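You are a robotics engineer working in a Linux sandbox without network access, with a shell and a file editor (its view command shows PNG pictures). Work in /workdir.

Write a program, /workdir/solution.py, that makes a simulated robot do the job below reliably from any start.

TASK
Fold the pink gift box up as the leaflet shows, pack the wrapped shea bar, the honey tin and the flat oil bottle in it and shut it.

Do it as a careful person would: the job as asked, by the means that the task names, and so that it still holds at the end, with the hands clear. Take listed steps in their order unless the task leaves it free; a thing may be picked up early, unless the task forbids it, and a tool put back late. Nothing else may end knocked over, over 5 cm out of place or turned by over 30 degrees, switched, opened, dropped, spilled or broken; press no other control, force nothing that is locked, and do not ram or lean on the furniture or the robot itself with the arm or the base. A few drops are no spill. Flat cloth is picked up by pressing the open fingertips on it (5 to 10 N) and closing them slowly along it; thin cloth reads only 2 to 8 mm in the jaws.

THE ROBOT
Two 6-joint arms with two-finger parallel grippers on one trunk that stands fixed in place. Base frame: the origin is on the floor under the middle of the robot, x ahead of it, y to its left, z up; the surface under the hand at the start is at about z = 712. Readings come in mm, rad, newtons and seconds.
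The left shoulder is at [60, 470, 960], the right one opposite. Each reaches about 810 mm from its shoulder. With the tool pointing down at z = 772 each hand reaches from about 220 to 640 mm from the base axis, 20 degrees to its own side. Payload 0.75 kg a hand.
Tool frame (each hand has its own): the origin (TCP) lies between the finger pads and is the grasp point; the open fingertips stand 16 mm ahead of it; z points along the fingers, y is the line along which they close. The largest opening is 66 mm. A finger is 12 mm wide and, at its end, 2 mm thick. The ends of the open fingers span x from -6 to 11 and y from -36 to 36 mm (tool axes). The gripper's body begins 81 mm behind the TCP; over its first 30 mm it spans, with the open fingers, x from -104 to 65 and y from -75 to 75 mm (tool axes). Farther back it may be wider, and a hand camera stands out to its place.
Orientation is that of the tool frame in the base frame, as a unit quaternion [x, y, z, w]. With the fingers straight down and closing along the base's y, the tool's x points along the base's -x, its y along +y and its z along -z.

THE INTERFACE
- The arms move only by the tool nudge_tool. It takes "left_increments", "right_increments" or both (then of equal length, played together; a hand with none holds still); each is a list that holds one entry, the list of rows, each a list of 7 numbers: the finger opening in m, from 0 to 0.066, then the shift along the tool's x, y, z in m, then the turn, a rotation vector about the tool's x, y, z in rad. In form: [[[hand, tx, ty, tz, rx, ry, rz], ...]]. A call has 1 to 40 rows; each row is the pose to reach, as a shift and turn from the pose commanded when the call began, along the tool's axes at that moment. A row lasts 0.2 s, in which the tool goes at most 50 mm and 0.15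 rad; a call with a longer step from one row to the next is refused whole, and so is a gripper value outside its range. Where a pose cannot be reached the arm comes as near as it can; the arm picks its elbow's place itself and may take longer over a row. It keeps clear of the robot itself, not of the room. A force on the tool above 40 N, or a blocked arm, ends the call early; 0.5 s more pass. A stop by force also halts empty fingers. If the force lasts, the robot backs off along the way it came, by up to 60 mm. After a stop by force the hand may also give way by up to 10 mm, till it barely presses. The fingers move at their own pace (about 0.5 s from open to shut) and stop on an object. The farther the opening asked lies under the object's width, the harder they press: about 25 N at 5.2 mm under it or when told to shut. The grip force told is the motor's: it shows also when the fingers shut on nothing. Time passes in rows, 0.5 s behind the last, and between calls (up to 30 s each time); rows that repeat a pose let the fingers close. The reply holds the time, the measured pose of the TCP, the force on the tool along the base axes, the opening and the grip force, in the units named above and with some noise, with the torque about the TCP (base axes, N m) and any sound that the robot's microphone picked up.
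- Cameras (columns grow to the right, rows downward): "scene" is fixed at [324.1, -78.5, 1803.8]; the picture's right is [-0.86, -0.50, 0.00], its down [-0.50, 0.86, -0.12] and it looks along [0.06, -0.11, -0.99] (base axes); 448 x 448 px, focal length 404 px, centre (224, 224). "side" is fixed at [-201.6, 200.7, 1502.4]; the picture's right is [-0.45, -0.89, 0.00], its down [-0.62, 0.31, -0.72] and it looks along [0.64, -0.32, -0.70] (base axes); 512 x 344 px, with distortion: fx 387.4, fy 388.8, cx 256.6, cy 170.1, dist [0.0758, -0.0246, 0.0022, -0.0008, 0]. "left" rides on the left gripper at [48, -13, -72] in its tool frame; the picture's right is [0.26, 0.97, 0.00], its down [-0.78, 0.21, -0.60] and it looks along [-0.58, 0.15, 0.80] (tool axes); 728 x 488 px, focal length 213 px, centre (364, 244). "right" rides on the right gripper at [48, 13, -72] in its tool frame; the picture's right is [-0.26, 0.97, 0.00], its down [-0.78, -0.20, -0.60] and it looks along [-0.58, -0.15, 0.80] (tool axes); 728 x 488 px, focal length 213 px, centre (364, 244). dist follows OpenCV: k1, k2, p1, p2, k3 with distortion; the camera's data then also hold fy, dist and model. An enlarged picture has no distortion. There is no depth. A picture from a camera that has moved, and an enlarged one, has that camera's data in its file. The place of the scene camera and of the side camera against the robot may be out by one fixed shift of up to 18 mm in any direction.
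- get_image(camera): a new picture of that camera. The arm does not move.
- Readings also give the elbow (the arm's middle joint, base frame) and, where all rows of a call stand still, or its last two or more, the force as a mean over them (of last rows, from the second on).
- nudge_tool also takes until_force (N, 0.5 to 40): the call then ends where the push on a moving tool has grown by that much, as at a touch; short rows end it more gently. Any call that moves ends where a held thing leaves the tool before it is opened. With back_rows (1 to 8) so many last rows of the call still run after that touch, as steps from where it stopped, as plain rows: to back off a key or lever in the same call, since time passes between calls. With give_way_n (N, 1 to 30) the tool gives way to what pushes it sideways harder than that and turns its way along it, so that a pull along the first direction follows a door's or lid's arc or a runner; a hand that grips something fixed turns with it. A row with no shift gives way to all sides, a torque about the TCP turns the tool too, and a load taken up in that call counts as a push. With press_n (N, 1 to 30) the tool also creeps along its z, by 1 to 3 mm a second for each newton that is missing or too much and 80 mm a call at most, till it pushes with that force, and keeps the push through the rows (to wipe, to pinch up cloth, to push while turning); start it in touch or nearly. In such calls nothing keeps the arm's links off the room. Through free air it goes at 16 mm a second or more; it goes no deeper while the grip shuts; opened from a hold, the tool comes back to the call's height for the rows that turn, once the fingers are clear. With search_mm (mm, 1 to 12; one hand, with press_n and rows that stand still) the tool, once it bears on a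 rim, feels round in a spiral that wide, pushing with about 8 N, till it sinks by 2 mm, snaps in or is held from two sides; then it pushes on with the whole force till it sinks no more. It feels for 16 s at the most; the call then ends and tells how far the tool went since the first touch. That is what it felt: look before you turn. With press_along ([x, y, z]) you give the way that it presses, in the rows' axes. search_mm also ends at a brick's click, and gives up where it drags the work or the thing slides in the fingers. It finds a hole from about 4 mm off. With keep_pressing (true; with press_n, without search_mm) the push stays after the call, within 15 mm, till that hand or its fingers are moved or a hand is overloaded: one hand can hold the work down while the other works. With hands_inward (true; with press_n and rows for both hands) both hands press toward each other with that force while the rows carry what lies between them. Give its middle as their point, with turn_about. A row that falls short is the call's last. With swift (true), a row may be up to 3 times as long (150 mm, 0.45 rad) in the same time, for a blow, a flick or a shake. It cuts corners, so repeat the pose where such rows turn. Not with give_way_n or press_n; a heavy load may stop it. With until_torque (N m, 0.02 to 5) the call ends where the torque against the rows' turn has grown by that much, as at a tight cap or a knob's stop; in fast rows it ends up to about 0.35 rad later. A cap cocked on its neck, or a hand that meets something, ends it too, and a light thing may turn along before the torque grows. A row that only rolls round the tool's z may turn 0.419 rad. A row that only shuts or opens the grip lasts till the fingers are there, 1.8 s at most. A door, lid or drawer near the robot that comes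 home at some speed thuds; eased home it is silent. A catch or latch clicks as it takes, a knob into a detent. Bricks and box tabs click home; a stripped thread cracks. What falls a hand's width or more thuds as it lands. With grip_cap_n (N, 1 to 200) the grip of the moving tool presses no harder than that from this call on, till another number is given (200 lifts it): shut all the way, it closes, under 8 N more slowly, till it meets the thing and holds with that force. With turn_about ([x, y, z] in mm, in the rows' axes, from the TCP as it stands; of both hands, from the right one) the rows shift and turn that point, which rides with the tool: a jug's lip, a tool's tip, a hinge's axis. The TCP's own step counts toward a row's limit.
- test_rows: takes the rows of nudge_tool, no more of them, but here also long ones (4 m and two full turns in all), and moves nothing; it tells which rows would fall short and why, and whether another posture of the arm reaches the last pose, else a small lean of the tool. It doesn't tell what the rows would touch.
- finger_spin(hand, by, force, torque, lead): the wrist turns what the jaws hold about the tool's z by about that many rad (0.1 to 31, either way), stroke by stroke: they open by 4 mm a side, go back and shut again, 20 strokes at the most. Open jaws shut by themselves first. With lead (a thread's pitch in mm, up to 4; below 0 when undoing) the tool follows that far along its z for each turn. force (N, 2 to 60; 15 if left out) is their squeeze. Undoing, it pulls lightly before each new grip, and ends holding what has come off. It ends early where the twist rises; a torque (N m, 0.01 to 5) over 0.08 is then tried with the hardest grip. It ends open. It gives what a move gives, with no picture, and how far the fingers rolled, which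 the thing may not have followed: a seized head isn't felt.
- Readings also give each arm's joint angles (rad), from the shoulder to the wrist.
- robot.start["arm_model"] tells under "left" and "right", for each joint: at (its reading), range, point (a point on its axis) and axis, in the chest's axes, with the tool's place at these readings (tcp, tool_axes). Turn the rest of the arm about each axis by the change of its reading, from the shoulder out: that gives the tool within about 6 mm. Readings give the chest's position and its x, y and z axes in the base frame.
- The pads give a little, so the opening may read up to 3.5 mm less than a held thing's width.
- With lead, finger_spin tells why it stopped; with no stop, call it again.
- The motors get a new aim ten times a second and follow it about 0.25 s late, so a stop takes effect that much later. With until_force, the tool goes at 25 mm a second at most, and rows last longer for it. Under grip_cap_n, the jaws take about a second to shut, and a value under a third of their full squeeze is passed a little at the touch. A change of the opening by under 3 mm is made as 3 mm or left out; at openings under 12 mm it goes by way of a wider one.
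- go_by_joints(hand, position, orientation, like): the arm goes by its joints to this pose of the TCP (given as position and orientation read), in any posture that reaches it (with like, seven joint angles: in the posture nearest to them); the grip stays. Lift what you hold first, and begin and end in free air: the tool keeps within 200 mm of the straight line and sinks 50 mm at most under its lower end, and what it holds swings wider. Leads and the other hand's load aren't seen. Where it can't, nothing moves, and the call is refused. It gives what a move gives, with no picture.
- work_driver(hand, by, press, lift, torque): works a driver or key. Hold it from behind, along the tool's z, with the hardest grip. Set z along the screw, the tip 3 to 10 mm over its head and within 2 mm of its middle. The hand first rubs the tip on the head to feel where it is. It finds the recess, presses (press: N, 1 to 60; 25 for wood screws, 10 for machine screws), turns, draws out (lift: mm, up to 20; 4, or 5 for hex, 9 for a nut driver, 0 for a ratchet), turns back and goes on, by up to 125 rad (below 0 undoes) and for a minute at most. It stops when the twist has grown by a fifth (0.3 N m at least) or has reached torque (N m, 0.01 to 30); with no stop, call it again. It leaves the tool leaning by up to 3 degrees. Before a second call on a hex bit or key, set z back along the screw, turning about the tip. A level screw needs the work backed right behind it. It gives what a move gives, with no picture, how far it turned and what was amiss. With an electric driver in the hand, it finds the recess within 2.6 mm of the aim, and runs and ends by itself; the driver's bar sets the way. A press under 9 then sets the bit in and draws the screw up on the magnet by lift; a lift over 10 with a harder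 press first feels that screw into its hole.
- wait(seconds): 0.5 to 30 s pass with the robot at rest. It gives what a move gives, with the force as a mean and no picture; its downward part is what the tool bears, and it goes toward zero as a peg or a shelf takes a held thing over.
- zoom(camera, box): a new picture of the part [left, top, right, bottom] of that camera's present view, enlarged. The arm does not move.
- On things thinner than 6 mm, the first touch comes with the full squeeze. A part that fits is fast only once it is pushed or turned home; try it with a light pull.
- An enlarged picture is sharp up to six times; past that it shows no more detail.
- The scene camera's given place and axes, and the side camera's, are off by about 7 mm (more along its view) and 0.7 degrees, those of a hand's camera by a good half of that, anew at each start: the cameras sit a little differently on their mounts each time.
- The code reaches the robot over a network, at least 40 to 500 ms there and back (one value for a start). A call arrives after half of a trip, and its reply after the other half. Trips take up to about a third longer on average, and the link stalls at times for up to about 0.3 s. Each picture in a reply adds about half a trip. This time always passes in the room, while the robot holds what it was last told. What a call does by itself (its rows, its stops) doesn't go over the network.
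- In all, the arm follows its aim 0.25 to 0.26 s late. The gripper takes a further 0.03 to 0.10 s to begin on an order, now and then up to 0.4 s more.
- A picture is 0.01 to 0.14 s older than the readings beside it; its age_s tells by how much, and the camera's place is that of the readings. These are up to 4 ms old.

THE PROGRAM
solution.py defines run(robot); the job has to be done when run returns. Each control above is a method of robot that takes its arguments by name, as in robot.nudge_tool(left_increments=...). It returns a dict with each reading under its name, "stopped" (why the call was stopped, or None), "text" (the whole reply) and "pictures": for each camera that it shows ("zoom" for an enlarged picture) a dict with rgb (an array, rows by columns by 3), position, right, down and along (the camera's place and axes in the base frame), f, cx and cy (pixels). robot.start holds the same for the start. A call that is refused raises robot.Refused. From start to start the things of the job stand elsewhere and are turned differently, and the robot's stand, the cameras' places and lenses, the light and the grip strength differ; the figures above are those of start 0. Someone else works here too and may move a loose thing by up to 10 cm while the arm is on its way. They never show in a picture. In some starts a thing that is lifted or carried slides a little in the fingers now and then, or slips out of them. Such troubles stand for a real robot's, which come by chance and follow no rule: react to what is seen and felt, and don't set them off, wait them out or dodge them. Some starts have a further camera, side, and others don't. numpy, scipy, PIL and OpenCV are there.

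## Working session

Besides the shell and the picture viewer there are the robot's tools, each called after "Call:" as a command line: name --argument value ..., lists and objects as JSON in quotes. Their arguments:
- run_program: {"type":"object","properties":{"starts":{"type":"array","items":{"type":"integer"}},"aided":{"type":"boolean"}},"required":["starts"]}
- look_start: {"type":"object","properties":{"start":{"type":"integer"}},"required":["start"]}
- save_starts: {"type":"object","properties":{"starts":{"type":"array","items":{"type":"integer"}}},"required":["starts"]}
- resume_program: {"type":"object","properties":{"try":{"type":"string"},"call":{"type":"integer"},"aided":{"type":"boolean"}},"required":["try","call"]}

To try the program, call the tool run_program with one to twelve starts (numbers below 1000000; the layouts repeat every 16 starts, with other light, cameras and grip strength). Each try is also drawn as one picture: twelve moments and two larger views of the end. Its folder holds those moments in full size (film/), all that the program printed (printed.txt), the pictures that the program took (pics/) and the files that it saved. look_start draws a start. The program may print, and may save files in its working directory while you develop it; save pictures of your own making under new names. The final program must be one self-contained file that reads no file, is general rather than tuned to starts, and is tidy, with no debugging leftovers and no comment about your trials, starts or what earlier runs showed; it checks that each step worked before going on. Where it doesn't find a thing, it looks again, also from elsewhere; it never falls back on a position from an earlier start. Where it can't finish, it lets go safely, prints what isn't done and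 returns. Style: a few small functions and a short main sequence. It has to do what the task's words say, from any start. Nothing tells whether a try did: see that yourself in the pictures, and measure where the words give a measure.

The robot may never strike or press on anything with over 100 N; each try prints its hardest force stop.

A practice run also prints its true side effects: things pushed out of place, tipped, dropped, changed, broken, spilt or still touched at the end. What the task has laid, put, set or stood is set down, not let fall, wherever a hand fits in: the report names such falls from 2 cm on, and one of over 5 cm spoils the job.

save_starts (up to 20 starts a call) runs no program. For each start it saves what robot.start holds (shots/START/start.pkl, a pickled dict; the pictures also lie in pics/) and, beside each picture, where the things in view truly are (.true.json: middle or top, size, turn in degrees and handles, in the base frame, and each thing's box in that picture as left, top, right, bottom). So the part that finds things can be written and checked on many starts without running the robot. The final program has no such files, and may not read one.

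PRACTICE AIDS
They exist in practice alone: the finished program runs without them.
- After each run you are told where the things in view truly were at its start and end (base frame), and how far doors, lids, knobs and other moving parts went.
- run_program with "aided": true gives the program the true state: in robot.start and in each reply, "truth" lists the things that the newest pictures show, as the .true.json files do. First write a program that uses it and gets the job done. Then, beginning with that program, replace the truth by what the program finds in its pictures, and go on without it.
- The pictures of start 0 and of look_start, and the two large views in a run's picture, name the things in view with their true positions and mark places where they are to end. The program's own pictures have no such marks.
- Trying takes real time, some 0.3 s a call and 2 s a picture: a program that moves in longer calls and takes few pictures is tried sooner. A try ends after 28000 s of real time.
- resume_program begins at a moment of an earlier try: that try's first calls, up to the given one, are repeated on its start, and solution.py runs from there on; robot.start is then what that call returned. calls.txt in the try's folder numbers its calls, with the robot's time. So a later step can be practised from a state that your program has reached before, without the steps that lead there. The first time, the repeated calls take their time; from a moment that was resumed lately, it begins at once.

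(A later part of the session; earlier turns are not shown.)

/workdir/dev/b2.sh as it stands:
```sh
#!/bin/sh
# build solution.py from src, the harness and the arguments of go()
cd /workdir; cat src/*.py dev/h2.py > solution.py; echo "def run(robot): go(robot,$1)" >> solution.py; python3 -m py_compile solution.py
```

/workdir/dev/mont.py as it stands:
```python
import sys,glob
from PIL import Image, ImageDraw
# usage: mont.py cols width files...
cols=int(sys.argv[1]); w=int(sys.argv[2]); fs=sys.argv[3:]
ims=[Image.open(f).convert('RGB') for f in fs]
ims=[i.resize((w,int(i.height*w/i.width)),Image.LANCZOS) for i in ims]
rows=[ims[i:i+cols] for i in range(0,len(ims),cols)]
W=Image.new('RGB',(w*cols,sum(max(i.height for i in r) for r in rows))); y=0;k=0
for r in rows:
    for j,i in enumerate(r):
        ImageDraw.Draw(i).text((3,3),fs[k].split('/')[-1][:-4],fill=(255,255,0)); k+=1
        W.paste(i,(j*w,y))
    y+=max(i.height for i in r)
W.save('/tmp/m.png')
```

View /tmp/m.png

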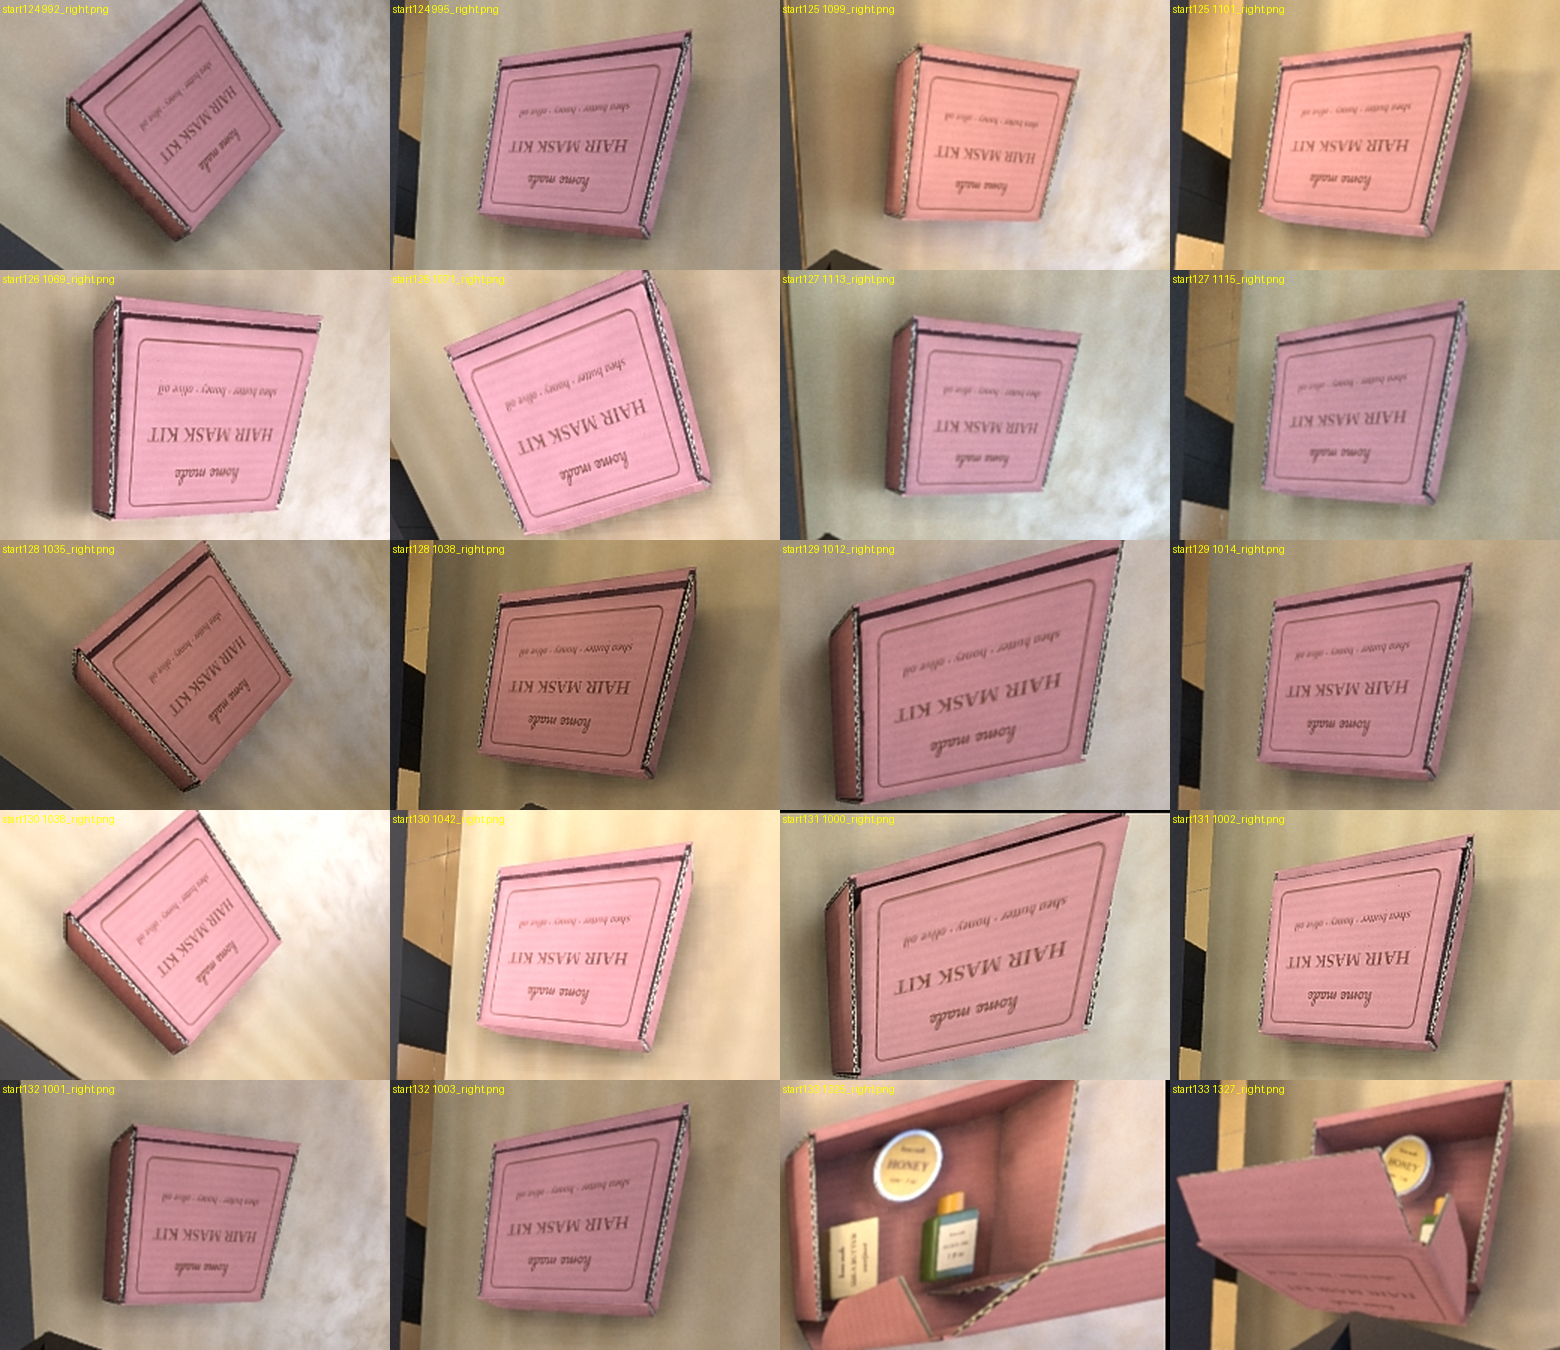

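```bash
cd /workdir; grep -n "zoom" runs/104_start133/calls.txt | tail -6; grep -n "wait" runs/104_start133/calls.txt | tail -14; cat dev/h2.py; cat dev/l2.sh
```

```text
57:57 158.4 s zoom
72:72 199.3 s zoom
822:822 2112.3 s zoom
839:839 2157.1 s zoom
857:857 2206.7 s zoom
876:876 2265.9 s zoom
790:790 2014.6 s wait
808:808 2067.9 s wait
917:917 2375.3 s wait
922:922 2399.7 s wait
979:979 2574.6 s wait
984:984 2599.0 s wait
1043:1043 2778.6 s wait
1048:1048 2803.0 s wait
1116:1116 3004.1 s wait
1121:1121 3028.7 s wait
1171:1171 3158.0 s wait
1176:1176 3182.6 s wait
1244:1244 3384.3 s wait
1249:1249 3408.9 s wait

# ---------------------------------------------------------------- development harness
import builtins,pickle,re,sys,time,traceback
np.set_printoptions(precision=1, suppress=True, linewidth=220)
_LOG=open('log.txt','w'); _LOG2=open('log2.txt','w')
def log2(*a,**k): builtins.print(*a,**k,file=_LOG2,flush=True)
def print(*a,**k): builtins.print(*a,**k,file=_LOG,flush=True); log2(*a,**k)
SHORT={('side',-1):('left side','LS'),('side',1):('right side','RS'),('ear',-1,-1):('left front ear','LFE'),('ear',1,-1):('right front ear','RFE'),('ear',-1,1):('left back ear','LBE'),('ear',1,1):('right back ear','RBE'),'front':('front wall','FW'),'top':('wall top','WT'),'inner':('inner wall','IW'),'back':('back wall','BW'),'lid':('lid','LID'),'flap':('lid flap','FLAP'),('wing',-1):('left lid wing','LW'),('wing',1):('right lid wing','RW')}
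D=dict(n=0,clock=0,seen={},last={},step=0); _T0=time.time()
def tang(k):
    t=D['seen'].get('pink gift box '+SHORT[k][0]); return t and t['now']
def tr(full=True):
    b=D['seen'].get('pink gift box'); cur={}
    if b: cur['box']='(%d %d %d y%d t%d)'%(*b['centre'],b['yaw'],b['tilt'])
    cur.update({k:'%s=%d'%(v[1],round(tang(k))) for k,v in SHORT.items() if tang(k) is not None})
    for k in('honey tin','flat oil bottle','wrapped shea bar'):
        t=D['seen'].get(k)
        if t and not full: cur[k]='%s(%d %d %d y%d t%d)'%(k.split()[-1],*t['centre'],t.get('yaw',0),t.get('tilt',0))
    last=D['last']
    if not full: D['last']=cur
    return ' '.join(v for k,v in cur.items() if (full and not v.endswith('=0')) or (not full and last.get(k)!=v))
def save(g):
    d=dict(D=D,state=g.tracker.state,cov=g.tracker.cov,arms=[a.__dict__ for a in g.arms],items=[(i.place,i.yaw,i.boxed) for i in g.items],
           rest={k:v for k,v in g.__dict__.items() if isinstance(v,(int,float,bool,tuple)) and k!='arms'})
    with open('states.pkl','ab') as f: pickle.dump(d,f)
_call=Rig.call
def call(g,tool,**k):
    try: r=_call(g,tool,**k)
    except g.robot.Refused as e: D['n']+=1; print('   REFUSED',tool,e); raise
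    D['n']+=1; D['clock']=r.get('clock',D['clock']); D['seen'].update({x['name']:x for x in r.get('truth') or []})
    m=[l for l in r['text'].split('\n') if not re.match('clock|left_|right_|chest |(left|right) joints allow|[0-9.]+ times|taken|stopped in|stops so far|$',l)]
    if m and tool not in('zoom','get_image'): print('   TEXT',D['n'],[l[:150] for l in m])
    return r
Rig.call=call
_play=Rig.play
def play(g,paths,**o):
    try: _play(g,paths,**o)
    finally:
        for a in paths:
            p,R=a.pose(); b=g.box; f=sys._getframe(1); names=[]
            while len(names)<2: 
                if f.f_code.co_name not in('move','wrapped'): names.append(f.f_code.co_name)
                f=f.f_back
            log2(D['n'],a.name[0].upper(),'%.0fs'%D['clock'],'/'.join(names),(p-b.origin)@b.R,'e',(p-a.aim[0])@b.R,'F',np.round(a.force).astype(int),'w',a.width,'%.0fN'%a.squeeze,tr(False))
Rig.play=play
_fit=Tracker.fit
def fit(T,view,loose=()):
    ok=_fit(T,view,loose); (log2 if ok else print)('   fit',D['n'],ok); return ok
Tracker.fit=fit
_update=Tracker.update
def update(T,views,loose=()):
    with open('looks.pkl','ab') as f: pickle.dump(dict(n=D['n'],state=T.state.copy(),cov=T.cov.copy(),loose=loose,truth={k:tang(k) for k in SHORT},box=D['seen'].get('pink gift box'),
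        views=[(v.arm and v.arm.name,v.reading,v.given[0]) for v in views]),f)
    return _update(T,views,loose)
Tracker.update=update
_match=Item.match
def match(it,*a,**k):
    r=_match(it,*a,**k)
    if k.get('alone'): it.score=r[0]
    return r
Item.match=match
def est(g,loose):
    b=g.box; t=D['seen'].get('pink gift box'); s='(%d %d y%.0f)'%(*b.origin[:2],b.yaw)
    if t:
        s+=' err %s %.1f'%(b.origin[:2]-t['centre'][:2],(b.yaw-t['yaw']+180)%360-180)
    for k in CREASES:
        if k in loose or (tang(k) is not None and abs(tang(k)-b.angles[k])>6): s+=' %s=%.0f'%(SHORT[k][1],b.angles[k])+('/%.0f'%tang(k) if tang(k) is not None else '')
    return s
def wrap(name):
    f=globals()[name]
    def wrapped(g,*a,**k):
        save(g); n=D['n']; lab=' '.join(x.name.split()[-1] if isinstance(x,(Arm,Item)) else SHORT[x][1] if isinstance(x,(str,tuple)) and all(isinstance(y,(str,int)) for y in x) and x in SHORT else '%.0f'%x if isinstance(x,(int,float)) else '' for x in a)
        try: r=f(g,*a,**k)
        except Exception as e: print(n,name,lab,'RAISED',repr(e)[:120],tr()); raise
        more=''
        if name=='look': more=est(g,a[1:])
        elif name in('find_items','take','set_down','drag'):
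            for i in g.items if name=='find_items' else [x for x in a if isinstance(x,Item)]:
                t=D['seen'].get(i.name); more+=' %s s%.2f'%(i.name.split()[-1],getattr(i,'score',0))+(' %s%s t%d'%(np.round(t['centre']).astype(int),np.round(i.place-t['centre'][:2]).astype(int) if name!='set_down' else '',t.get('tilt',0)) if t else ' %s'%i.place)
            if name!='find_items': more+=' w%.1f'%a[0].width
        elif name in('press_tabs_home','roll_front_in','swing_lid','tuck_flap','press_lid'): more=tr()
        print(n,'%ds'%D['clock'],name,lab.strip(),more); return r
    globals()[name]=wrapped
for _n in 'look stroke crease pinch_and_lead take set_down drag hold roll_front_in press_tabs_home swing_lid tuck_flap find_items'.split(): wrap(_n)
def resume(robot,run,n):
    f=open('/workdir/runs/%s/states.pkl'%run,'rb')
    while True:
        d=pickle.load(f)
        if d['D']['n']==n: break
    start=robot.start; first=pickle.load(open('/workdir/runs/%s/start.pkl'%run,'rb')); pickle.dump(first,open('start.pkl','wb'))
    class B: start=first
    g=Rig(B); g.robot=robot; g.__dict__.update(d['rest']); D.update(d['D']); k=len(d['state']); g.tracker.state[:k]=d['state']; g.tracker.cov[:k,:k]=d['cov']
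    for a,x in zip(g.arms,d['arms']): a.__dict__.update({k:v for k,v in x.items() if k not in('error','range')})
    for i,x in zip(g.items,d['items']): i.place,i.yaw=x[:2]; i.boxed=x[-1] if len(x)>2 else False; i.score=0
    return g
def attempt(rig,step,what,tries=[4]):
    for _ in range(tries[0]):
        try: step(rig); return True
        except (Failed,rig.robot.Refused) as t: print('Trouble',what,str(t)[:100]); rig.let_go()
    return False
def go(robot,frm=None,until=99,step=None,tries=2):
    attempt.__defaults__[0][0]=tries
    if frm: g=resume(robot,*frm)
    else: pickle.dump(robot.start,open('start.pkl','wb')); g=Rig(robot); D['seen'].update({x['name']:x for x in robot.start.get('truth') or []})
    try:
        for i,(s,what) in enumerate(STEPS):
            if (D['step'] if step is None else step)<=i<=until:
                D['step']=i; save(g); print('=====',i,s.__name__,'call',D['n'],'%ds'%D['clock'],'real %ds'%(time.time()-_T0),tr())
                if not attempt(g,s,what): print('GAVE UP'); break
        else: g.park(*g.arms)
    except Exception: print(traceback.format_exc())
    D['step']+=1; save(g); print('===== end call',D['n'],'%ds'%D['clock'],'real %ds'%(time.time()-_T0),tr())
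def borrow(robot,run,n,**angles):
    """A rig at a moment of a try without harness, with the calibration of another try on the same start."""
    g=resume(robot,run,n); D['seen'].update({x['name']:x for x in robot.start.get('truth') or []})
    r=g.call('wait',seconds=0.5)
    for a in g.arms: a.push=0*UP; a.rest_here(); a.aim=(*a.aim[:2],a.width)
    for k,v in angles.items(): g.tracker.assume(k,v)
    return g
def finish(g,*steps,tries=3):
    attempt.__defaults__[0][0]=tries
    try:
        for s in steps:
            print('=====',s.__name__,'call',D['n'],tr()); save(g)
            if not attempt(g,s,s.__name__): print('GAVE UP'); break
    except Exception: print(traceback.format_exc())
    save(g); print('===== end call',D['n'],'%ds'%D['clock'],'real %ds'%(time.time()-_T0),tr())
#!/bin/sh
# compact log2 of a run
grep -vE "travel|fit .* True" /workdir/runs/$1/log2.txt | sed -E 's/(tin|bottle|bar)\([^)]*\)?//g; s/ +/ /g' | cut -c1-${W:-170}
```

```bash
cd /workdir; ls runs/104_start133/pics | grep png | sort -n | awk -F_ '$1>930 && $1<1010' | tr '\n' ' '; sed -n '876,930p' runs/104_start133/calls.txt | tr '\n' ';'; dev/b2.sh "until=10,tries=3"
```

```text
942_zoom.png 944_right.png 946_right.png 948_right.png 951_right.png 954_left.png 992_right.png 995_right.png 1004_right.png 1006_right.png 1008_right.png 876 2265.9 s zoom;877 2271.3 s nudge_tool;878 2271.6 s get_image;879 2275.2 s nudge_tool;880 2275.5 s get_image;881 2279.4 s nudge_tool;882 2279.6 s get_image;883 2288.8 s nudge_tool;884 2293.8 s nudge_tool;885 2294.2 s get_image;886 2303.5 s nudge_tool;887 2310.8 s nudge_tool;888 2311.1 s get_image;889 2315.8 s nudge_tool;890 2318.1 s nudge_tool;891 2327.0 s nudge_tool;892 2330.2 s nudge_tool;893 2331.6 s nudge_tool;894 2333.0 s nudge_tool;895 2334.4 s nudge_tool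;896 2335.9 s nudge_tool;897 2337.4 s nudge_tool;898 2338.8 s nudge_tool;899 2339.9 s nudge_tool;900 2341.5 s nudge_tool;901 2342.9 s nudge_tool;902 2344.7 s nudge_tool;903 2345.9 s nudge_tool;904 2347.8 s nudge_tool;905 2349.1 s nudge_tool;906 2350.5 s nudge_tool;907 2352.0 s nudge_tool;908 2353.6 s nudge_tool;909 2354.9 s nudge_tool;910 2356.1 s nudge_tool;911 2357.3 s nudge_tool;912 2358.6 s nudge_tool;913 2360.3 s nudge_tool;914 2361.7 s nudge_tool;915 2363.1 s nudge_tool;916 2364.5 s nudge_tool;917 2375.3 s wait;918 2378.3 s nudge_tool;919 2379.3 s nudge_tool;920 2380.7 s nudge_tool;921 2389.0 s nudge_tool;922 2399.7 s wait;923 2408.6 s nudge_tool;924 2416.0 s nudge_tool;925 2416.3 s get_image;926 2425.4 s nudge_tool;927 2432.0 s nudge_tool;928 2432.2 s get_image;929 2435.2 s nudge_tool;930 2437.4 s nudge_tool;
```

Call:
run_program --starts '[133,129,125]' --aided true

```text
start 133: the program ran to its end; ended at 2429 s after 927 calls; force stops 0; side effects: none; picture: runs/105_start133/film.png
truly, at the start (base frame, mm): pink gift box middle [469.0, -172.0, 713.0], turned -174.0 degrees; wrapped shea bar middle [427.0, 109.0, 722.0], turned 54.0 degrees; pink gift box inside top [469.0, -173.0, 715.0], turned -174.0 degrees; honey tin middle [339.0, 54.0, 722.0], turned -173.0 degrees; flat oil bottle middle [513.0, 140.0, 721.0], turned 146.0 degrees; pink gift box right front ear middle [349.0, -87.0, 713.0], turned to -0.0 degrees (shut 90.0, open 0.0); pink gift box right side middle [359.0, -183.0, 713.0], turned to 0.0 degrees (shut 90.0, open 0.0); blue dish middle [346.0, 270.0, 719.0], turned 0.0 degrees; pink gift box front wall middle [459.0, -77.0, 713.0], turned to -0.0 degrees (shut 90.0, open 0.0); pink gift box inner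 wall middle [453.0, -23.0, 713.0], turned to 0.0 degrees (shut 90.0, open 0.0); pink gift box wall top middle [456.0, -49.0, 713.0], turned to -0.0 degrees (shut 90.0, open 0.0); pink gift box right back ear middle [369.0, -278.0, 713.0], turned to 0.0 degrees (shut 90.0, open 0.0); pink gift box back wall middle [479.0, -267.0, 713.0], turned to -0.0 degrees (shut 90.0, open 0.0); beeswax candle middle [246.0, 385.0, 732.0], turned 0.0 degrees; white bowl middle [406.0, 400.0, 744.0], turned 0.0 degrees; pink gift box left front ear middle [569.0, -63.0, 713.0], turned to -0.0 degrees (shut 90.0, open 0.0)
truly, at the end (base frame, mm): pink gift box middle [382.0, -11.0, 713.0], turned 177.0 degrees; wrapped shea bar middle [339.0, -34.0, 725.0], turned 89.0 degrees; pink gift box inside top [382.0, -13.0, 715.0], turned 177.0 degrees; honey tin middle [381.0, 15.0, 725.0], turned -22.0 degrees; flat oil bottle middle [423.0, -36.0, 724.0], turned -2.0 degrees; beeswax candle middle [246.0, 385.0, 732.0], turned 0.0 degrees; red candle cup middle [246.0, 465.0, 727.0], turned 0.0 degrees; white bowl middle [406.0, 400.0, 744.0], turned 0.0 degrees; blue dish middle [346.0, 270.0, 719.0], turned 0.0 degrees; copper spoon middle [246.0, 608.0, 720.0], turned 90.0 degrees; warmer base middle [396.0, 590.0, 722.0], turned -90.0 degrees; leaflet middle [547.0, -614.0, 845.0], turned -171.0 degrees; pink gift box right back ear middle [319.0, -77.0, 738.0], turned to 89.4 degrees (shut 90.0, open 0.0); pink gift box back wall middle [379.0, -84.0, 738.0], turned to 87.1 degrees (shut 90.0, open 0.0); pink gift box right front ear middle [328.0, 60.0, 738.0], turned to 89.6 degrees (shut 90.0, open 0.0); pink gift box wall top middle [385.0, 57.0, 762.0], turned to 84.6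 degrees (shut 90.0, open 0.0)
truly, parts that move: pink gift box right front ear turns from 90 (shut) to 0 (open) degrees: -0 at the start, -26.2 to 151 on the way, 89.6 at the end; pink gift box right side turns from 90 (shut) to 0 (open) degrees: 0 at the start, 0 to 145.8 on the way, 89.2 at the end; pink gift box front wall turns from 90 (shut) to 0 (open) degrees: -0 at the start, -0.8 to 90.7 on the way, 89.4 at the end; pink gift box inner wall turns from 90 (shut) to 0 (open) degrees: 0 at the start, 0 to 129.5 on the way, 94.5 at the end; pink gift box wall top turns from 90 (shut) to 0 (open) degrees: -0 at the start, -0.3 to 87.9 on the way, 84.6 at the end; pink gift box right back ear turns from 90 (shut) to 0 (open) degrees: 0 at the start, -26.2 to 151.2 on the way, 89.4 at the end; pink gift box back wall turns from 90 (shut) to 0 (open) degrees: -0 at the start, -1.5 to 90.6 on the way, 87.1 at the end; pink gift box left front ear turns from 90 (shut) to 0 (open) degrees: -0 at the start, -22.9 to 153.1 on the way, 89.6 at the end

start 129: the program ran to its end; ended at 2436 s after 948 calls; force stops 0; side effects: none; picture: runs/105_start129/film.png
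truly, at the start (base frame, mm): pink gift box middle [341.0, -232.0, 713.0], turned -114.0 degrees; wrapped shea bar middle [492.0, -30.0, 722.0], turned 173.0 degrees; pink gift box inside top [342.0, -233.0, 715.0], turned -114.0 degrees; honey tin middle [327.0, 35.0, 722.0], turned -100.0 degrees; flat oil bottle middle [465.0, 92.0, 721.0], turned 133.0 degrees; blue dish middle [346.0, 220.0, 719.0], turned 0.0 degrees; pink gift box left front ear middle [297.0, -92.0, 713.0], turned to -0.0 degrees (shut 90.0, open 0.0); beeswax candle middle [246.0, 335.0, 732.0], turned 0.0 degrees; pink gift box back wall middle [428.0, -271.0, 713.0], turned to -0.0 degrees (shut 90.0, open 0.0); pink gift box left side middle [386.0, -131.0, 713.0], turned to 0.0 degrees (shut 90.0, open 0.0); white bowl middle [406.0, 350.0, 744.0], turned 0.0 degrees; pink gift box front wall middle [253.0, -193.0, 713.0], turned to -0.0 degrees (shut 90.0, open 0.0); pink gift box right side middle [296.0, -333.0, 713.0], turned to 0.0 degrees (shut 90.0, open 0.0); pink gift box left back ear middle [473.0, -170.0, 713.0], turned to 0.0 degrees (shut 90.0, open 0.0); pink gift box wall top middle [228.0, -182.0, 713.0], turned to -0.0 degrees (shut 90.0, open 0.0); pink gift box right back ear middle [383.0, -372.0, 713.0], turned to 0.0 degrees (shut 90.0, open 0.0)
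truly, at the end (base frame, mm): pink gift box middle [374.0, -10.0, 713.0], turned 180.0 degrees; wrapped shea bar middle [332.0, -34.0, 725.0], turned 88.0 degrees; pink gift box inside top [374.0, -11.0, 715.0], turned 180.0 degrees; honey tin middle [371.0, 19.0, 725.0], turned -37.0 degrees; flat oil bottle middle [415.0, -35.0, 724.0], turned -2.0 degrees; beeswax candle middle [246.0, 335.0, 732.0], turned 0.0 degrees; red candle cup middle [246.0, 415.0, 727.0], turned 0.0 degrees; white bowl middle [406.0, 350.0, 744.0], turned 0.0 degrees; copper spoon middle [246.0, 558.0, 720.0], turned 90.0 degrees; warmer base middle [396.0, 540.0, 722.0], turned -90.0 degrees; blue dish middle [346.0, 220.0, 719.0], turned 0.0 degrees; leaflet middle [486.0, -603.0, 845.0], turned -177.0 degrees; pink gift box right back ear middle [314.0, -78.0, 738.0], turned to 89.4 degrees (shut 90.0, open 0.0); pink gift box back wall middle [374.0, -82.0, 738.0], turned to 87.4 degrees (shut 90.0, open 0.0); pink gift box wall top middle [375.0, 59.0, 762.0], turned to 83.1 degrees (shut 90.0, open 0.0); pink gift box right front ear middle [317.0, 59.0, 738.0], turned to 89.6 degrees (shut 90.0, open 0.0)
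truly, parts that move: pink gift box left front ear turns from 90 (shut) to 0 (open) degrees: -0 at the start, -18.7 to 152.9 on the way, 89.6 at the end; pink gift box back wall turns from 90 (shut) to 0 (open) degrees: -0 at the start, -4.4 to 90.6 on the way, 87.4 at the end; pink gift box left side turns from 90 (shut) to 0 (open) degrees: 0 at the start, 0 to 142.9 on the way, 89.4 at the end; pink gift box front wall turns from 90 (shut) to 0 (open) degrees: -0 at the start, -0.8 to 90.6 on the way, 89.4 at the end; pink gift box right side turns from 90 (shut) to 0 (open) degrees: 0 at the start, 0 to 145 on the way, 89.4 at the end; pink gift box left back ear turns from 90 (shut) to 0 (open) degrees: 0 at the start, -18.6 to 150.6 on the way, 89.4 at the end; pink gift box wall top turns from 90 (shut) to 0 (open) degrees: -0 at the start, -0.3 to 86.4 on the way, 83.1 at the end; pink gift box right back ear turns from 90 (shut) to 0 (open) degrees: 0 at the start, -24.1 to 150.3 on the way, 89.4 at the end

start 125: the program ran to its end; ended at 2532 s after 948 calls; force stops 0; side effects: none; picture: runs/105_start125/film.png
truly, at the start (base frame, mm): pink gift box middle [337.0, -132.0, 713.0], turned -147.0 degrees; wrapped shea bar middle [593.0, 91.0, 722.0], turned -87.0 degrees; pink gift box inside top [338.0, -134.0, 715.0], turned -147.0 degrees; honey tin middle [468.0, 29.0, 722.0], turned 45.0 degrees; flat oil bottle middle [499.0, 124.0, 721.0], turned 51.0 degrees; pink gift box lid middle [438.0, -289.0, 713.0], turned to -0.0 degrees (shut 90.0, open 0.0); pink gift box back wall middle [389.0, -213.0, 713.0], turned to -0.0 degrees (shut 90.0, open 0.0); pink gift box right lid wing middle [355.0, -346.0, 713.0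], turned to 0.0 degrees (shut 90.0, open 0.0); pink gift box left lid wing middle [523.0, -237.0, 713.0], turned to 0.0 degrees (shut 90.0, open 0.0); pink gift box right back ear middle [295.0, -272.0, 713.0], turned to 0.0 degrees (shut 90.0, open 0.0); pink gift box lid flap middle [484.0, -361.0, 713.0], turned to 0.0 degrees (shut 90.0, open 0.0); pink gift box left back ear middle [481.0, -153.0, 713.0], turned to 0.0 degrees (shut 90.0, open 0.0); pink gift box right side middle [244.0, -192.0, 713.0], turned to 0.0 degrees (shut 90.0, open 0.0); pink gift box left side middle [430.0, -72.0, 713.0], turned to 0.0 degrees (shut 90.0, open 0.0); pink gift box left front ear middle [377.0, 9.0, 713.0], turned to -0.0 degrees (shut 90.0, open 0.0); pink gift box front wall middle [285.0, -52.0, 713.0], turned to -0.0 degrees (shut 90.0, open 0.0)
truly, at the end (base frame, mm): pink gift box middle [385.0, -13.0, 713.0], turned 180.0 degrees; wrapped shea bar middle [346.0, -45.0, 725.0], turned -91.0 degrees; pink gift box inside top [385.0, -15.0, 715.0], turned 180.0 degrees; honey tin middle [381.0, 13.0, 725.0], turned 35.0 degrees; flat oil bottle middle [426.0, -38.0, 724.0], turned -179.0 degrees; beeswax candle middle [296.0, 385.0, 732.0], turned 0.0 degrees; red candle cup middle [296.0, 465.0, 727.0], turned 0.0 degrees; white bowl middle [456.0, 400.0, 744.0], turned 0.0 degrees; blue dish middle [396.0, 270.0, 719.0], turned 0.0 degrees; copper spoon middle [296.0, 608.0, 720.0], turned 90.0 degrees; leaflet middle [523.0, -592.0, 845.0], turned -163.0 degrees; warmer base middle [446.0, 590.0, 722.0], turned -90.0 degrees; pink gift box right back ear middle [325.0, -81.0, 738.0], turned to 89.4 degrees (shut 90.0, open 0.0); pink gift box back wall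 middle [385.0, -86.0, 738.0], turned to 87.2 degrees (shut 90.0, open 0.0); pink gift box wall top middle [386.0, 56.0, 762.0], turned to 83.8 degrees (shut 90.0, open 0.0)
truly, parts that move: pink gift box lid turns from 90 (shut) to 0 (open) degrees: -0 at the start, -1.8 to 91.3 on the way, 91.3 at the end; pink gift box back wall turns from 90 (shut) to 0 (open) degrees: -0 at the start, -1.6 to 90.6 on the way, 87.2 at the end; pink gift box right lid wing turns from 90 (shut) to 0 (open) degrees: 0 at the start, 0 to 160.6 on the way, 89.1 at the end; pink gift box left lid wing turns from 90 (shut) to 0 (open) degrees: 0 at the start, 0 to 163.6 on the way, 91.3 at the end; pink gift box right back ear turns from 90 (shut) to 0 (open) degrees: 0 at the start, -16.9 to 151.4 on the way, 89.4 at the end; pink gift box lid flap turns from 90 (shut) to 0 (open) degrees: 0 at the start, -13.8 to 140.5 on the way, 88.1 at the end; pink gift box left back ear turns from 90 (shut) to 0 (open) degrees: 0 at the start, -18.6 to 149.5 on the way, 89.4 at the end; pink gift box right side turns from 90 (shut) to 0 (open) degrees: 0 at the start, 0 to 142.2 on the way, 89.3 at the end
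```

```bash
cd /workdir; for r in 105_start133 105_start129 103_start120; do echo "--- $r"; W=150 dev/l2.sh $r | awk '/===== 10/,0' | grep -E "tuck|shut_lid|brace|swing" | grep -v "park" | head -34; done
```

```text
--- 105_start133
===== 10 shut_lid call 871 2266s real 1820s (383 -12 713 y178 t0) LS=89 RS=89 LFE=90 RFE=90 LBE=86 RBE=86 FW=89 WT=85 IW=94 BW=43 FLAP=77 LW=89 RW=90
888 L 2326s brace_front/shut_lid [ -0.7 -74.2 37.2] e [-0.7 -1.2 -0.8] F [-3 3 1] w 0.0 0N 
891 R 2341s guarded/swing_lid [ -0.2 260.2 93.3] e [-0.2 1.6 0.8] F [-2 0 2] w 65.8 0N 
892 R 2343s guarded/swing_lid [ 0.5 226.8 76.1] e [ 0.5 -0.6 -0. ] F [-3 -1 2] w 65.8 0N 
893 R 2344s guarded/swing_lid [ -2.3 197.3 98.7] e [-2.3 -1.4 -0.9] F [-2 -1 -2] w 65.8 0N 
894 R 2345s guarded/swing_lid [ 0.5 152.5 135.8] e [ 0.5 0.1 -1.9] F [-1 -1 -2] w 65.8 0N LID=2
895 R 2347s guarded/swing_lid [ -0.6 76.2 152.6] e [-0.6 -1.7 -1.6] F [-3 -2 1] w 65.8 0N LID=6
896 R 2348s guarded/swing_lid [ -3.6 20.7 130.9] e [-3.6 3.1 -1.2] F [-3 -4 2] w 65.8 0N BW=90 LID=36
897 R 2349s guarded/swing_lid [ -4. 6.2 118.9] e [-4. 4.6 -0.4] F [-3 -4 2] w 65.8 0N LID=46 
888 2349s swing_lid (383 -13 713 y178 t0) LS=89 RS=89 LFE=90 RFE=90 LBE=86 RBE=86 FW=89 WT=85 IW=94 BW=90 LID=46 FLAP=77 LW=89 RW=90
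898 R 2351s tuck_flap/shut_lid [ -4. -5.3 104.8] e [-4. 3.2 0.6] F [-2 -4 1] w 65.8 0N LID=57
899 L 2352s tuck_flap/shut_lid [ -0.6 -88. 54.4] e [-0.6 -0. -0.6] F [ 2 -1 -3] w 0.0 0N (383 -12 713 y177 t0) 
900 L 2354s tuck_flap/shut_lid [ -0.9 -98.7 91.4] e [-0.9 -0.7 -0.6] F [ 3 -2 -3] w 0.0 0N 
901 R 2355s tuck_flap/shut_lid [ -3.3 -12.7 93.5] e [-3.3 1.9 -0.5] F [-2 -3 2] w 65.8 0N LID=65
902 L 2357s tuck_flap/shut_lid [ -1.2 -73.9 87.6] e [-1.2 0.6 -0.4] F [-4 2 0] w 0.0 0N (383 -11 713 y177 t0) 
903 L 2359s tuck_flap/shut_lid [ -0.6 -68.6 83. ] e [-0.6 -0.1 0.3] F [-3 2 2] w 0.0 0N FLAP=78 
904 L 2360s tuck_flap/shut_lid [ -1.8 -62.7 82. ] e [-1.8 -2.5 -1.1] F [-3 3 2] w 0.0 0N FLAP=91
905 L 2362s tuck_flap/shut_lid [ -2.9 -56.7 81.9] e [-2.9 -4.9 -1.7] F [-3 5 2] w 0.0 0N FLAP=105
906 L 2363s tuck_flap/shut_lid [ -3. -49.5 81.4] e [-3. -5. -3.4] F [-3 6 0] w 0.0 0N FLAP=122
907 L 2364s tuck_flap/shut_lid [ -2.5 -53. 74.1] e [-2.5 -5.7 -4.4] F [ 1 1 -1] w 0.0 0N LID=69 FLAP=119
907 R 2364s tuck_flap/shut_lid [ -2.7 -16.5 88. ] e [-2.7 1.6 1.6] F [-3 -4 4] w 65.8 0N 
908 L 2365s tuck_flap/shut_lid [ -2.3 -54.9 67.6] e [-2.3 -5.2 -4.3] F [0 1 1] w 0.0 0N LID=72 FLAP=117
908 R 2365s tuck_flap/shut_lid [ -2.9 -18.3 83.4] e [-2.9 1.7 1.8] F [-2 -5 4] w 65.8 0N 
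909 L 2367s tuck_flap/shut_lid [ -2.3 -57.2 60.8] e [-2.3 -5. -4.4] F [0 2 0] w 0.0 0N LID=75 FLAP=114
909 R 2367s tuck_flap/shut_lid [ -3. -19.9 78.1] e [-3. 1.7 1.3] F [-4 -6 4] w 65.8 0N 
910 L 2368s tuck_flap/shut_lid [ -2.3 -60.5 53.8] e [-2.3 -5.8 -4.6] F [0 1 1] w 0.0 0N LID=79 FLAP=106
910 R 2368s tuck_flap/shut_lid [ -2.8 -21.1 72.9] e [-2.8 1.7 1.1] F [-3 -5 4] w 65.8 0N 
911 L 2370s tuck_flap/shut_lid [ -1. -100.2 67.7] e [-1. -0.2 -0.3] F [ 3 -2 -2] w 0.0 0N (382 -11 713 y177 t0) FLAP=97 
897 2369s tuck_flap (382 -11 713 y177 t0) LS=89 RS=89 LFE=90 RFE=90 LBE=86 RBE=86 FW=89 WT=85 IW=94 BW=90 LID=79 FLAP=97 LW=89 RW=90
912 R 2371s guarded/shut_lid [ -2.5 -23.6 64.4] e [-2.5 0.9 0.9] F [-2 -3 2] w 65.8 0N LID=85 FLAP=94
913 R 2372s guarded/shut_lid [ -2.2 -24.2 55.9] e [-2.2 1.1 0.8] F [-2 -3 4] w 65.8 0N LID=90 FLAP=91
914 R 2374s guarded/shut_lid [ -2.4 -26.1 56.5] e [-2.4 -0.7 3.1] F [-2 -1 2] w 65.8 0N 
916 R 2388s shut_lid/attempt [ 0.6 -24.4 63.8] e [0.6 0. 0.3] F [ 3 3 -2] w 65.8 0N BW=87 FLAP=89 
917 R 2389s withdraw/shut_lid [ 0.8 -24.3 63.9] e [0.8 0.1 0.4] F [ 3 4 -4] w 65.8 0N 
--- 105_start129
===== 10 shut_lid call 897 2295s real 1838s (373 -12 713 y179 t0) LS=89 RS=89 LFE=90 RFE=90 LBE=86 RBE=85 FW=89 WT=83 IW=96 BW=42 LID=3 FLAP=74 LW=91 
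910 L 2338s brace_front/shut_lid [ 0.1 -73. 37. ] e [ 0.1 0. -1. ] F [-2 2 2] w 0.0 2N 
913 R 2352s guarded/swing_lid [ 1.8 262.1 84.9] e [ 1.8 0.1 -0.4] F [-2 -1 1] w 66.0 0N 
914 R 2354s guarded/swing_lid [ 1.6 241.6 74.7] e [ 1.6 0.9 -0.5] F [-2 0 3] w 66.0 0N 
915 R 2355s guarded/swing_lid [ 0.9 211.4 82. ] e [0.9 0.4 0.3] F [ 0 -1 -2] w 66.0 0N 
916 R 2356s guarded/swing_lid [ 1. 175.6 122.8] e [ 1. 1. -0.9] F [ 0 0 -1] w 66.0 0N 
917 R 2358s guarded/swing_lid [ 0.6 104.2 152.7] e [ 0.6 1. -0.4] F [-3 -2 0] w 66.0 0N LID=6
918 R 2359s guarded/swing_lid [ 0.3 38.4 142.1] e [ 0.3 2.5 -0.4] F [-3 -4 2] w 66.0 0N LID=23
919 R 2360s guarded/swing_lid [ -0.7 3.3 118.8] e [-0.7 1.6 -0.5] F [-3 -4 2] w 66.0 0N BW=90 LID=47 
910 2360s swing_lid (373 -12 713 y179 t0) LS=89 RS=89 LFE=90 RFE=90 LBE=86 RBE=85 FW=89 WT=83 IW=96 BW=90 LID=47 FLAP=74 LW=91 RW=89
920 R 2362s tuck_flap/shut_lid [ -1.1 -7.7 104.8] e [-1.1 0.8 0.6] F [-2 -4 2] w 66.0 0N LID=57 
921 L 2363s tuck_flap/shut_lid [ -0.3 -88.3 56. ] e [-0.3 -0.3 1. ] F [ 2 -3 -3] w 0.0 2N LID=58
922 L 2365s tuck_flap/shut_lid [ 0.3 -99.2 91.9] e [ 0.3 -1.2 -0.1] F [ 2 -2 -3] w 0.0 2N (373 -11 713 y179 t0)
923 R 2366s tuck_flap/shut_lid [ -1.2 -13.8 94.8] e [-1.2 0.8 0.8] F [-3 -3 2] w 65.9 0N LID=65 
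924 L 2368s tuck_flap/shut_lid [ 0. -76.3 88. ] e [ 0. -1.6 -0.3] F [-2 2 2] w 0.0 2N (374 -11 713 y179 t0) 
925 L 2369s tuck_flap/shut_lid [ -0.8 -70.7 83.1] e [-0.8 -1.9 0.2] F [-3 3 2] w 0.0 2N (374 -11 713 y180 t0) FLAP=75 
926 L 2371s tuck_flap/shut_lid [ -1.6 -63.3 81.5] e [-1.6 -2.7 -1.8] F [-3 4 1] w 0.0 2N FLAP=89
927 L 2372s tuck_flap/shut_lid [ -3.4 -56.2 82.2] e [-3.4 -4. -1.4] F [-2 5 2] w 0.0 2N BW=89 LID=66 FLAP=100 
928 L 2373s tuck_flap/shut_lid [ -4. -49.9 81.9] e [-4. -5.4 -2.9] F [-2 6 0] w 0.0 2N FLAP=115
929 L 2374s tuck_flap/shut_lid [ -3.9 -52.6 74.2] e [-3.9 -5.3 -4.2] F [2 1 1] w 0.0 2N (374 -11 713 y179 t0) BW=90 LID=69 
929 R 2374s tuck_flap/shut_lid [ -2.1 -18.5 89. ] e [-2.1 -0.3 2.7] F [-4 -4 4] w 66.0 0N 
930 L 2376s tuck_flap/shut_lid [ -3.6 -55.6 68.1] e [-3.6 -5.9 -3.8] F [1 2 0] w 0.0 2N LID=72 FLAP=111
930 R 2376s tuck_flap/shut_lid [ -1.9 -20.3 84.4] e [-1.9 -0.3 2.9] F [-3 -3 4] w 66.0 0N 
931 L 2377s tuck_flap/shut_lid [ -3.1 -57.6 62.2] e [-3.1 -5.4 -3. ] F [1 1 0] w 0.0 2N (374 -11 713 y180 t0) LID=75 FLAP=108
931 R 2377s tuck_flap/shut_lid [ -1.9 -21.6 79.5] e [-1.9 -0. 2.8] F [-3 -4 4] w 66.0 0N 
932 L 2378s tuck_flap/shut_lid [ -2.8 -59.5 55.5] e [-2.8 -4.9 -2.9] F [1 1 1] w 0.0 2N LID=78 FLAP=104
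932 R 2378s tuck_flap/shut_lid [ -2. -22.8 74.7] e [-2. 0.1 2.9] F [-2 -3 3] w 66.0 0N 
933 L 2380s tuck_flap/shut_lid [ -0.8 -101.4 69.5] e [-0.8 -1.4 1.5] F [ 2 -3 -2] w 0.0 2N LID=79 FLAP=97
919 2379s tuck_flap (374 -11 713 y180 t0) LS=89 RS=89 LFE=90 RFE=90 LBE=86 RBE=85 FW=89 WT=83 IW=96 BW=90 LID=79 FLAP=97 LW=91 RW=89
934 R 2381s guarded/shut_lid [ -2.7 -24.4 66.8] e [-2.7 0. 3.2] F [-1 -1 3] w 65.9 0N (374 -10 713 y180 t0) BW=88 LID=86 FLAP=92 
935 R 2382s guarded/shut_lid [ -2.3 -25.6 56. ] e [-2.3 -0.3 1. ] F [-2 -3 4] w 66.0 0N BW=89 LID=92 FLAP=88
936 R 2384s guarded/shut_lid [ -2.1 -26.1 55. ] e [-2.1 -0.7 1.6] F [-1 -2 4] w 66.0 0N 
938 R 2397s shut_lid/attempt [ 1.2 -23.9 63.7] e [1.2 0.6 0.1] F [ 3 3 -3] w 66.0 0N BW=87 LID=93 FLAP=86
939 R 2398s withdraw/shut_lid [ 1.5 -23.9 63.7] e [1.5 0.6 0.2] F [ 2 3 -4] w 66.0 0N 
--- 103_start120
===== 10 shut_lid call 923 2375s real 1684s (370 -10 713 y176 t0) LS=89 RS=89 LFE=90 RFE=90 LBE=86 RBE=86 FW=89 WT=85 IW=94 BW=41 FLAP=73 LW=90 RW=90
937 L 2426s brace_front/shut_lid [ -0.1 -74.4 37.9] e [-0.1 -1.4 -0.1] F [-1 2 2] w 0.0 23N 
940 R 2440s guarded/swing_lid [ 1.4 265.7 77.5] e [ 1.4 1. -1.2] F [-3 -1 2] w 65.7 0N 
941 R 2442s guarded/swing_lid [ 1.3 243.9 68.3] e [ 1.3 0.7 -1.1] F [-2 -1 2] w 65.7 0N 
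942 R 2443s guarded/swing_lid [ 1.3 214.4 76.7] e [ 1.3 1.4 -1.4] F [ 0 -1 -2] w 65.7 0N (370 -11 713 y176 t0)
943 R 2444s guarded/swing_lid [ 1.1 175.6 122.7] e [ 1.1 1. -1. ] F [-2 0 -2] w 65.7 0N LID=1
944 R 2446s guarded/swing_lid [ 0.1 104.3 151.7] e [ 0.1 1. -1.4] F [-3 -3 1] w 65.7 0N LID=4
945 R 2447s guarded/swing_lid [ -2. 37.9 141.9] e [-2. 2. -0.5] F [-2 -4 2] w 65.7 0N LID=23
946 R 2449s guarded/swing_lid [ -3. 4.3 118.7] e [-3. 2.6 -0.5] F [-2 -4 0] w 65.7 0N BW=90 LID=46
937 2448s swing_lid (370 -11 713 y176 t0) LS=89 RS=89 LFE=90 RFE=90 LBE=86 RBE=86 FW=89 WT=85 IW=94 BW=90 LID=46 FLAP=73 LW=90 RW=90
947 R 2450s tuck_flap/shut_lid [ -3.1 -7.5 104.3] e [-3.1 1.1 0.1] F [-2 -4 3] w 65.7 0N LID=56
948 L 2452s tuck_flap/shut_lid [ -0.2 -88.2 55.6] e [-0.2 -0.2 0.6] F [ 2 -2 -3] w 0.0 23N (370 -10 713 y176 t0) LID=57
949 L 2454s tuck_flap/shut_lid [ 1. -98.3 92.1] e [ 1. -0.3 0.1] F [ 2 -2 -2] w 0.0 23N (370 -10 713 y175 t0) 
950 R 2455s tuck_flap/shut_lid [ -2.9 -13.9 94.6] e [-2.9 0.7 0.6] F [-2 -4 3] w 65.7 0N LID=64
951 L 2457s tuck_flap/shut_lid [ -0.1 -78.1 89.8] e [-0.1 -1.7 -1.1] F [-2 1 1] w 0.0 24N 
952 L 2458s tuck_flap/shut_lid [ 0.2 -72.4 84.1] e [ 0.2 -1.5 -0.9] F [-2 3 1] w 0.0 23N 
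953 L 2459s tuck_flap/shut_lid [ -2. -66.3 82.7] e [-2. -3.7 -1.8] F [-3 4 1] w 0.0 23N FLAP=83 
954 L 2461s tuck_flap/shut_lid [ -3.1 -58.5 82.8] e [-3.1 -4.2 -1.3] F [-3 4 2] w 0.0 23N LID=65 FLAP=96
955 L 2462s tuck_flap/shut_lid [ -4.3 -50. 83.5] e [-4.3 -5.5 -1.4] F [-3 4 2] w 0.0 24N (370 -12 713 y175 t0) BW=85 LID=72 FLAP=102 
956 L 2463s tuck_flap/shut_lid [ -2.4 -51.3 76.8] e [-2.4 -4.1 -1.7] F [1 1 1] w 0.0 23N (370 -14 713 y174 t0) LID=76 FLAP=97 
956 R 2463s tuck_flap/shut_lid [ -2.8 -17.2 86.6] e [-2.8 1. 0.3] F [-1 -3 3] w 65.7 0N 
957 L 2464s tuck_flap/shut_lid [ -1.4 -53.4 70.8] e [-1.4 -3.7 -1.1] F [0 1 2] w 0.0 23N BW=86 LID=78 FLAP=96
957 R 2464s tuck_flap/shut_lid [ -2.6 -19. 82.1] e [-2.6 1. 0.5] F [-2 -3 1] w 65.7 0N 
958 L 2466s tuck_flap/shut_lid [ -0.7 -55.5 62.9] e [-0.7 -3.3 -2.3] F [0 1 1] w 0.0 23N LID=81 FLAP=94
958 R 2466s tuck_flap/shut_lid [ -2.8 -20.7 77. ] e [-2.8 0.9 0.2] F [-2 -3 2] w 65.7 0N 
959 L 2467s tuck_flap/shut_lid [ -0.5 -56.4 57.3] e [-0.5 -1.7 -1. ] F [1 0 2] w 0.0 24N LID=84 FLAP=92 
959 R 2467s tuck_flap/shut_lid [ -2.8 -22. 72.5] e [-2.8 0.9 0.6] F [-2 -3 2] w 65.7 0N 
960 L 2468s tuck_flap/shut_lid [ -0.3 -100. 68.9] e [-0.3 0. 0.9] F [ 3 -2 -2] w 0.0 24N 
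946 2468s tuck_flap (370 -14 713 y174 t0) LS=89 RS=89 LFE=90 RFE=90 LBE=86 RBE=86 FW=89 WT=85 IW=94 BW=86 LID=84 FLAP=92 LW=90 RW=90
961 R 2470s guarded/shut_lid [ -2.5 -24.5 65. ] e [-2.5 -0.1 1.5] F [-2 -4 2] w 65.7 0N (369 -14 713 y174 t0) BW=87 LID=88 FLAP=90
962 R 2471s guarded/shut_lid [ -2.5 -25.2 57. ] e [-2.5 0.1 1.9] F [-1 -2 2] w 65.7 0N LID=92 FLAP=88
963 R 2473s guarded/shut_lid [ -2.3 -25.3 54.8] e [-2.3 0.1 1.4] F [-2 -3 4] w 65.7 0N BW=88 LID=93 FLAP=87
965 R 2486s shut_lid/attempt [ 1.3 -23.5 61.9] e [ 1.3 1. -1.6] F [ 2 2 -2] w 65.7 0N BW=87 FLAP=86
966 R 2487s withdraw/shut_lid [ 1.4 -23.5 62. ] e [ 1.4 1. -1.5] F [ 2 3 -2] w 65.7 0N 
```

```bash
cd /workdir; python3 dev/mont.py 3 520 runs/104_start133/pics/{944_right,946_right,948_right,951_right,954_left,992_right,995_right,1004_right,1006_right}.png
```

```text
(no output)
```

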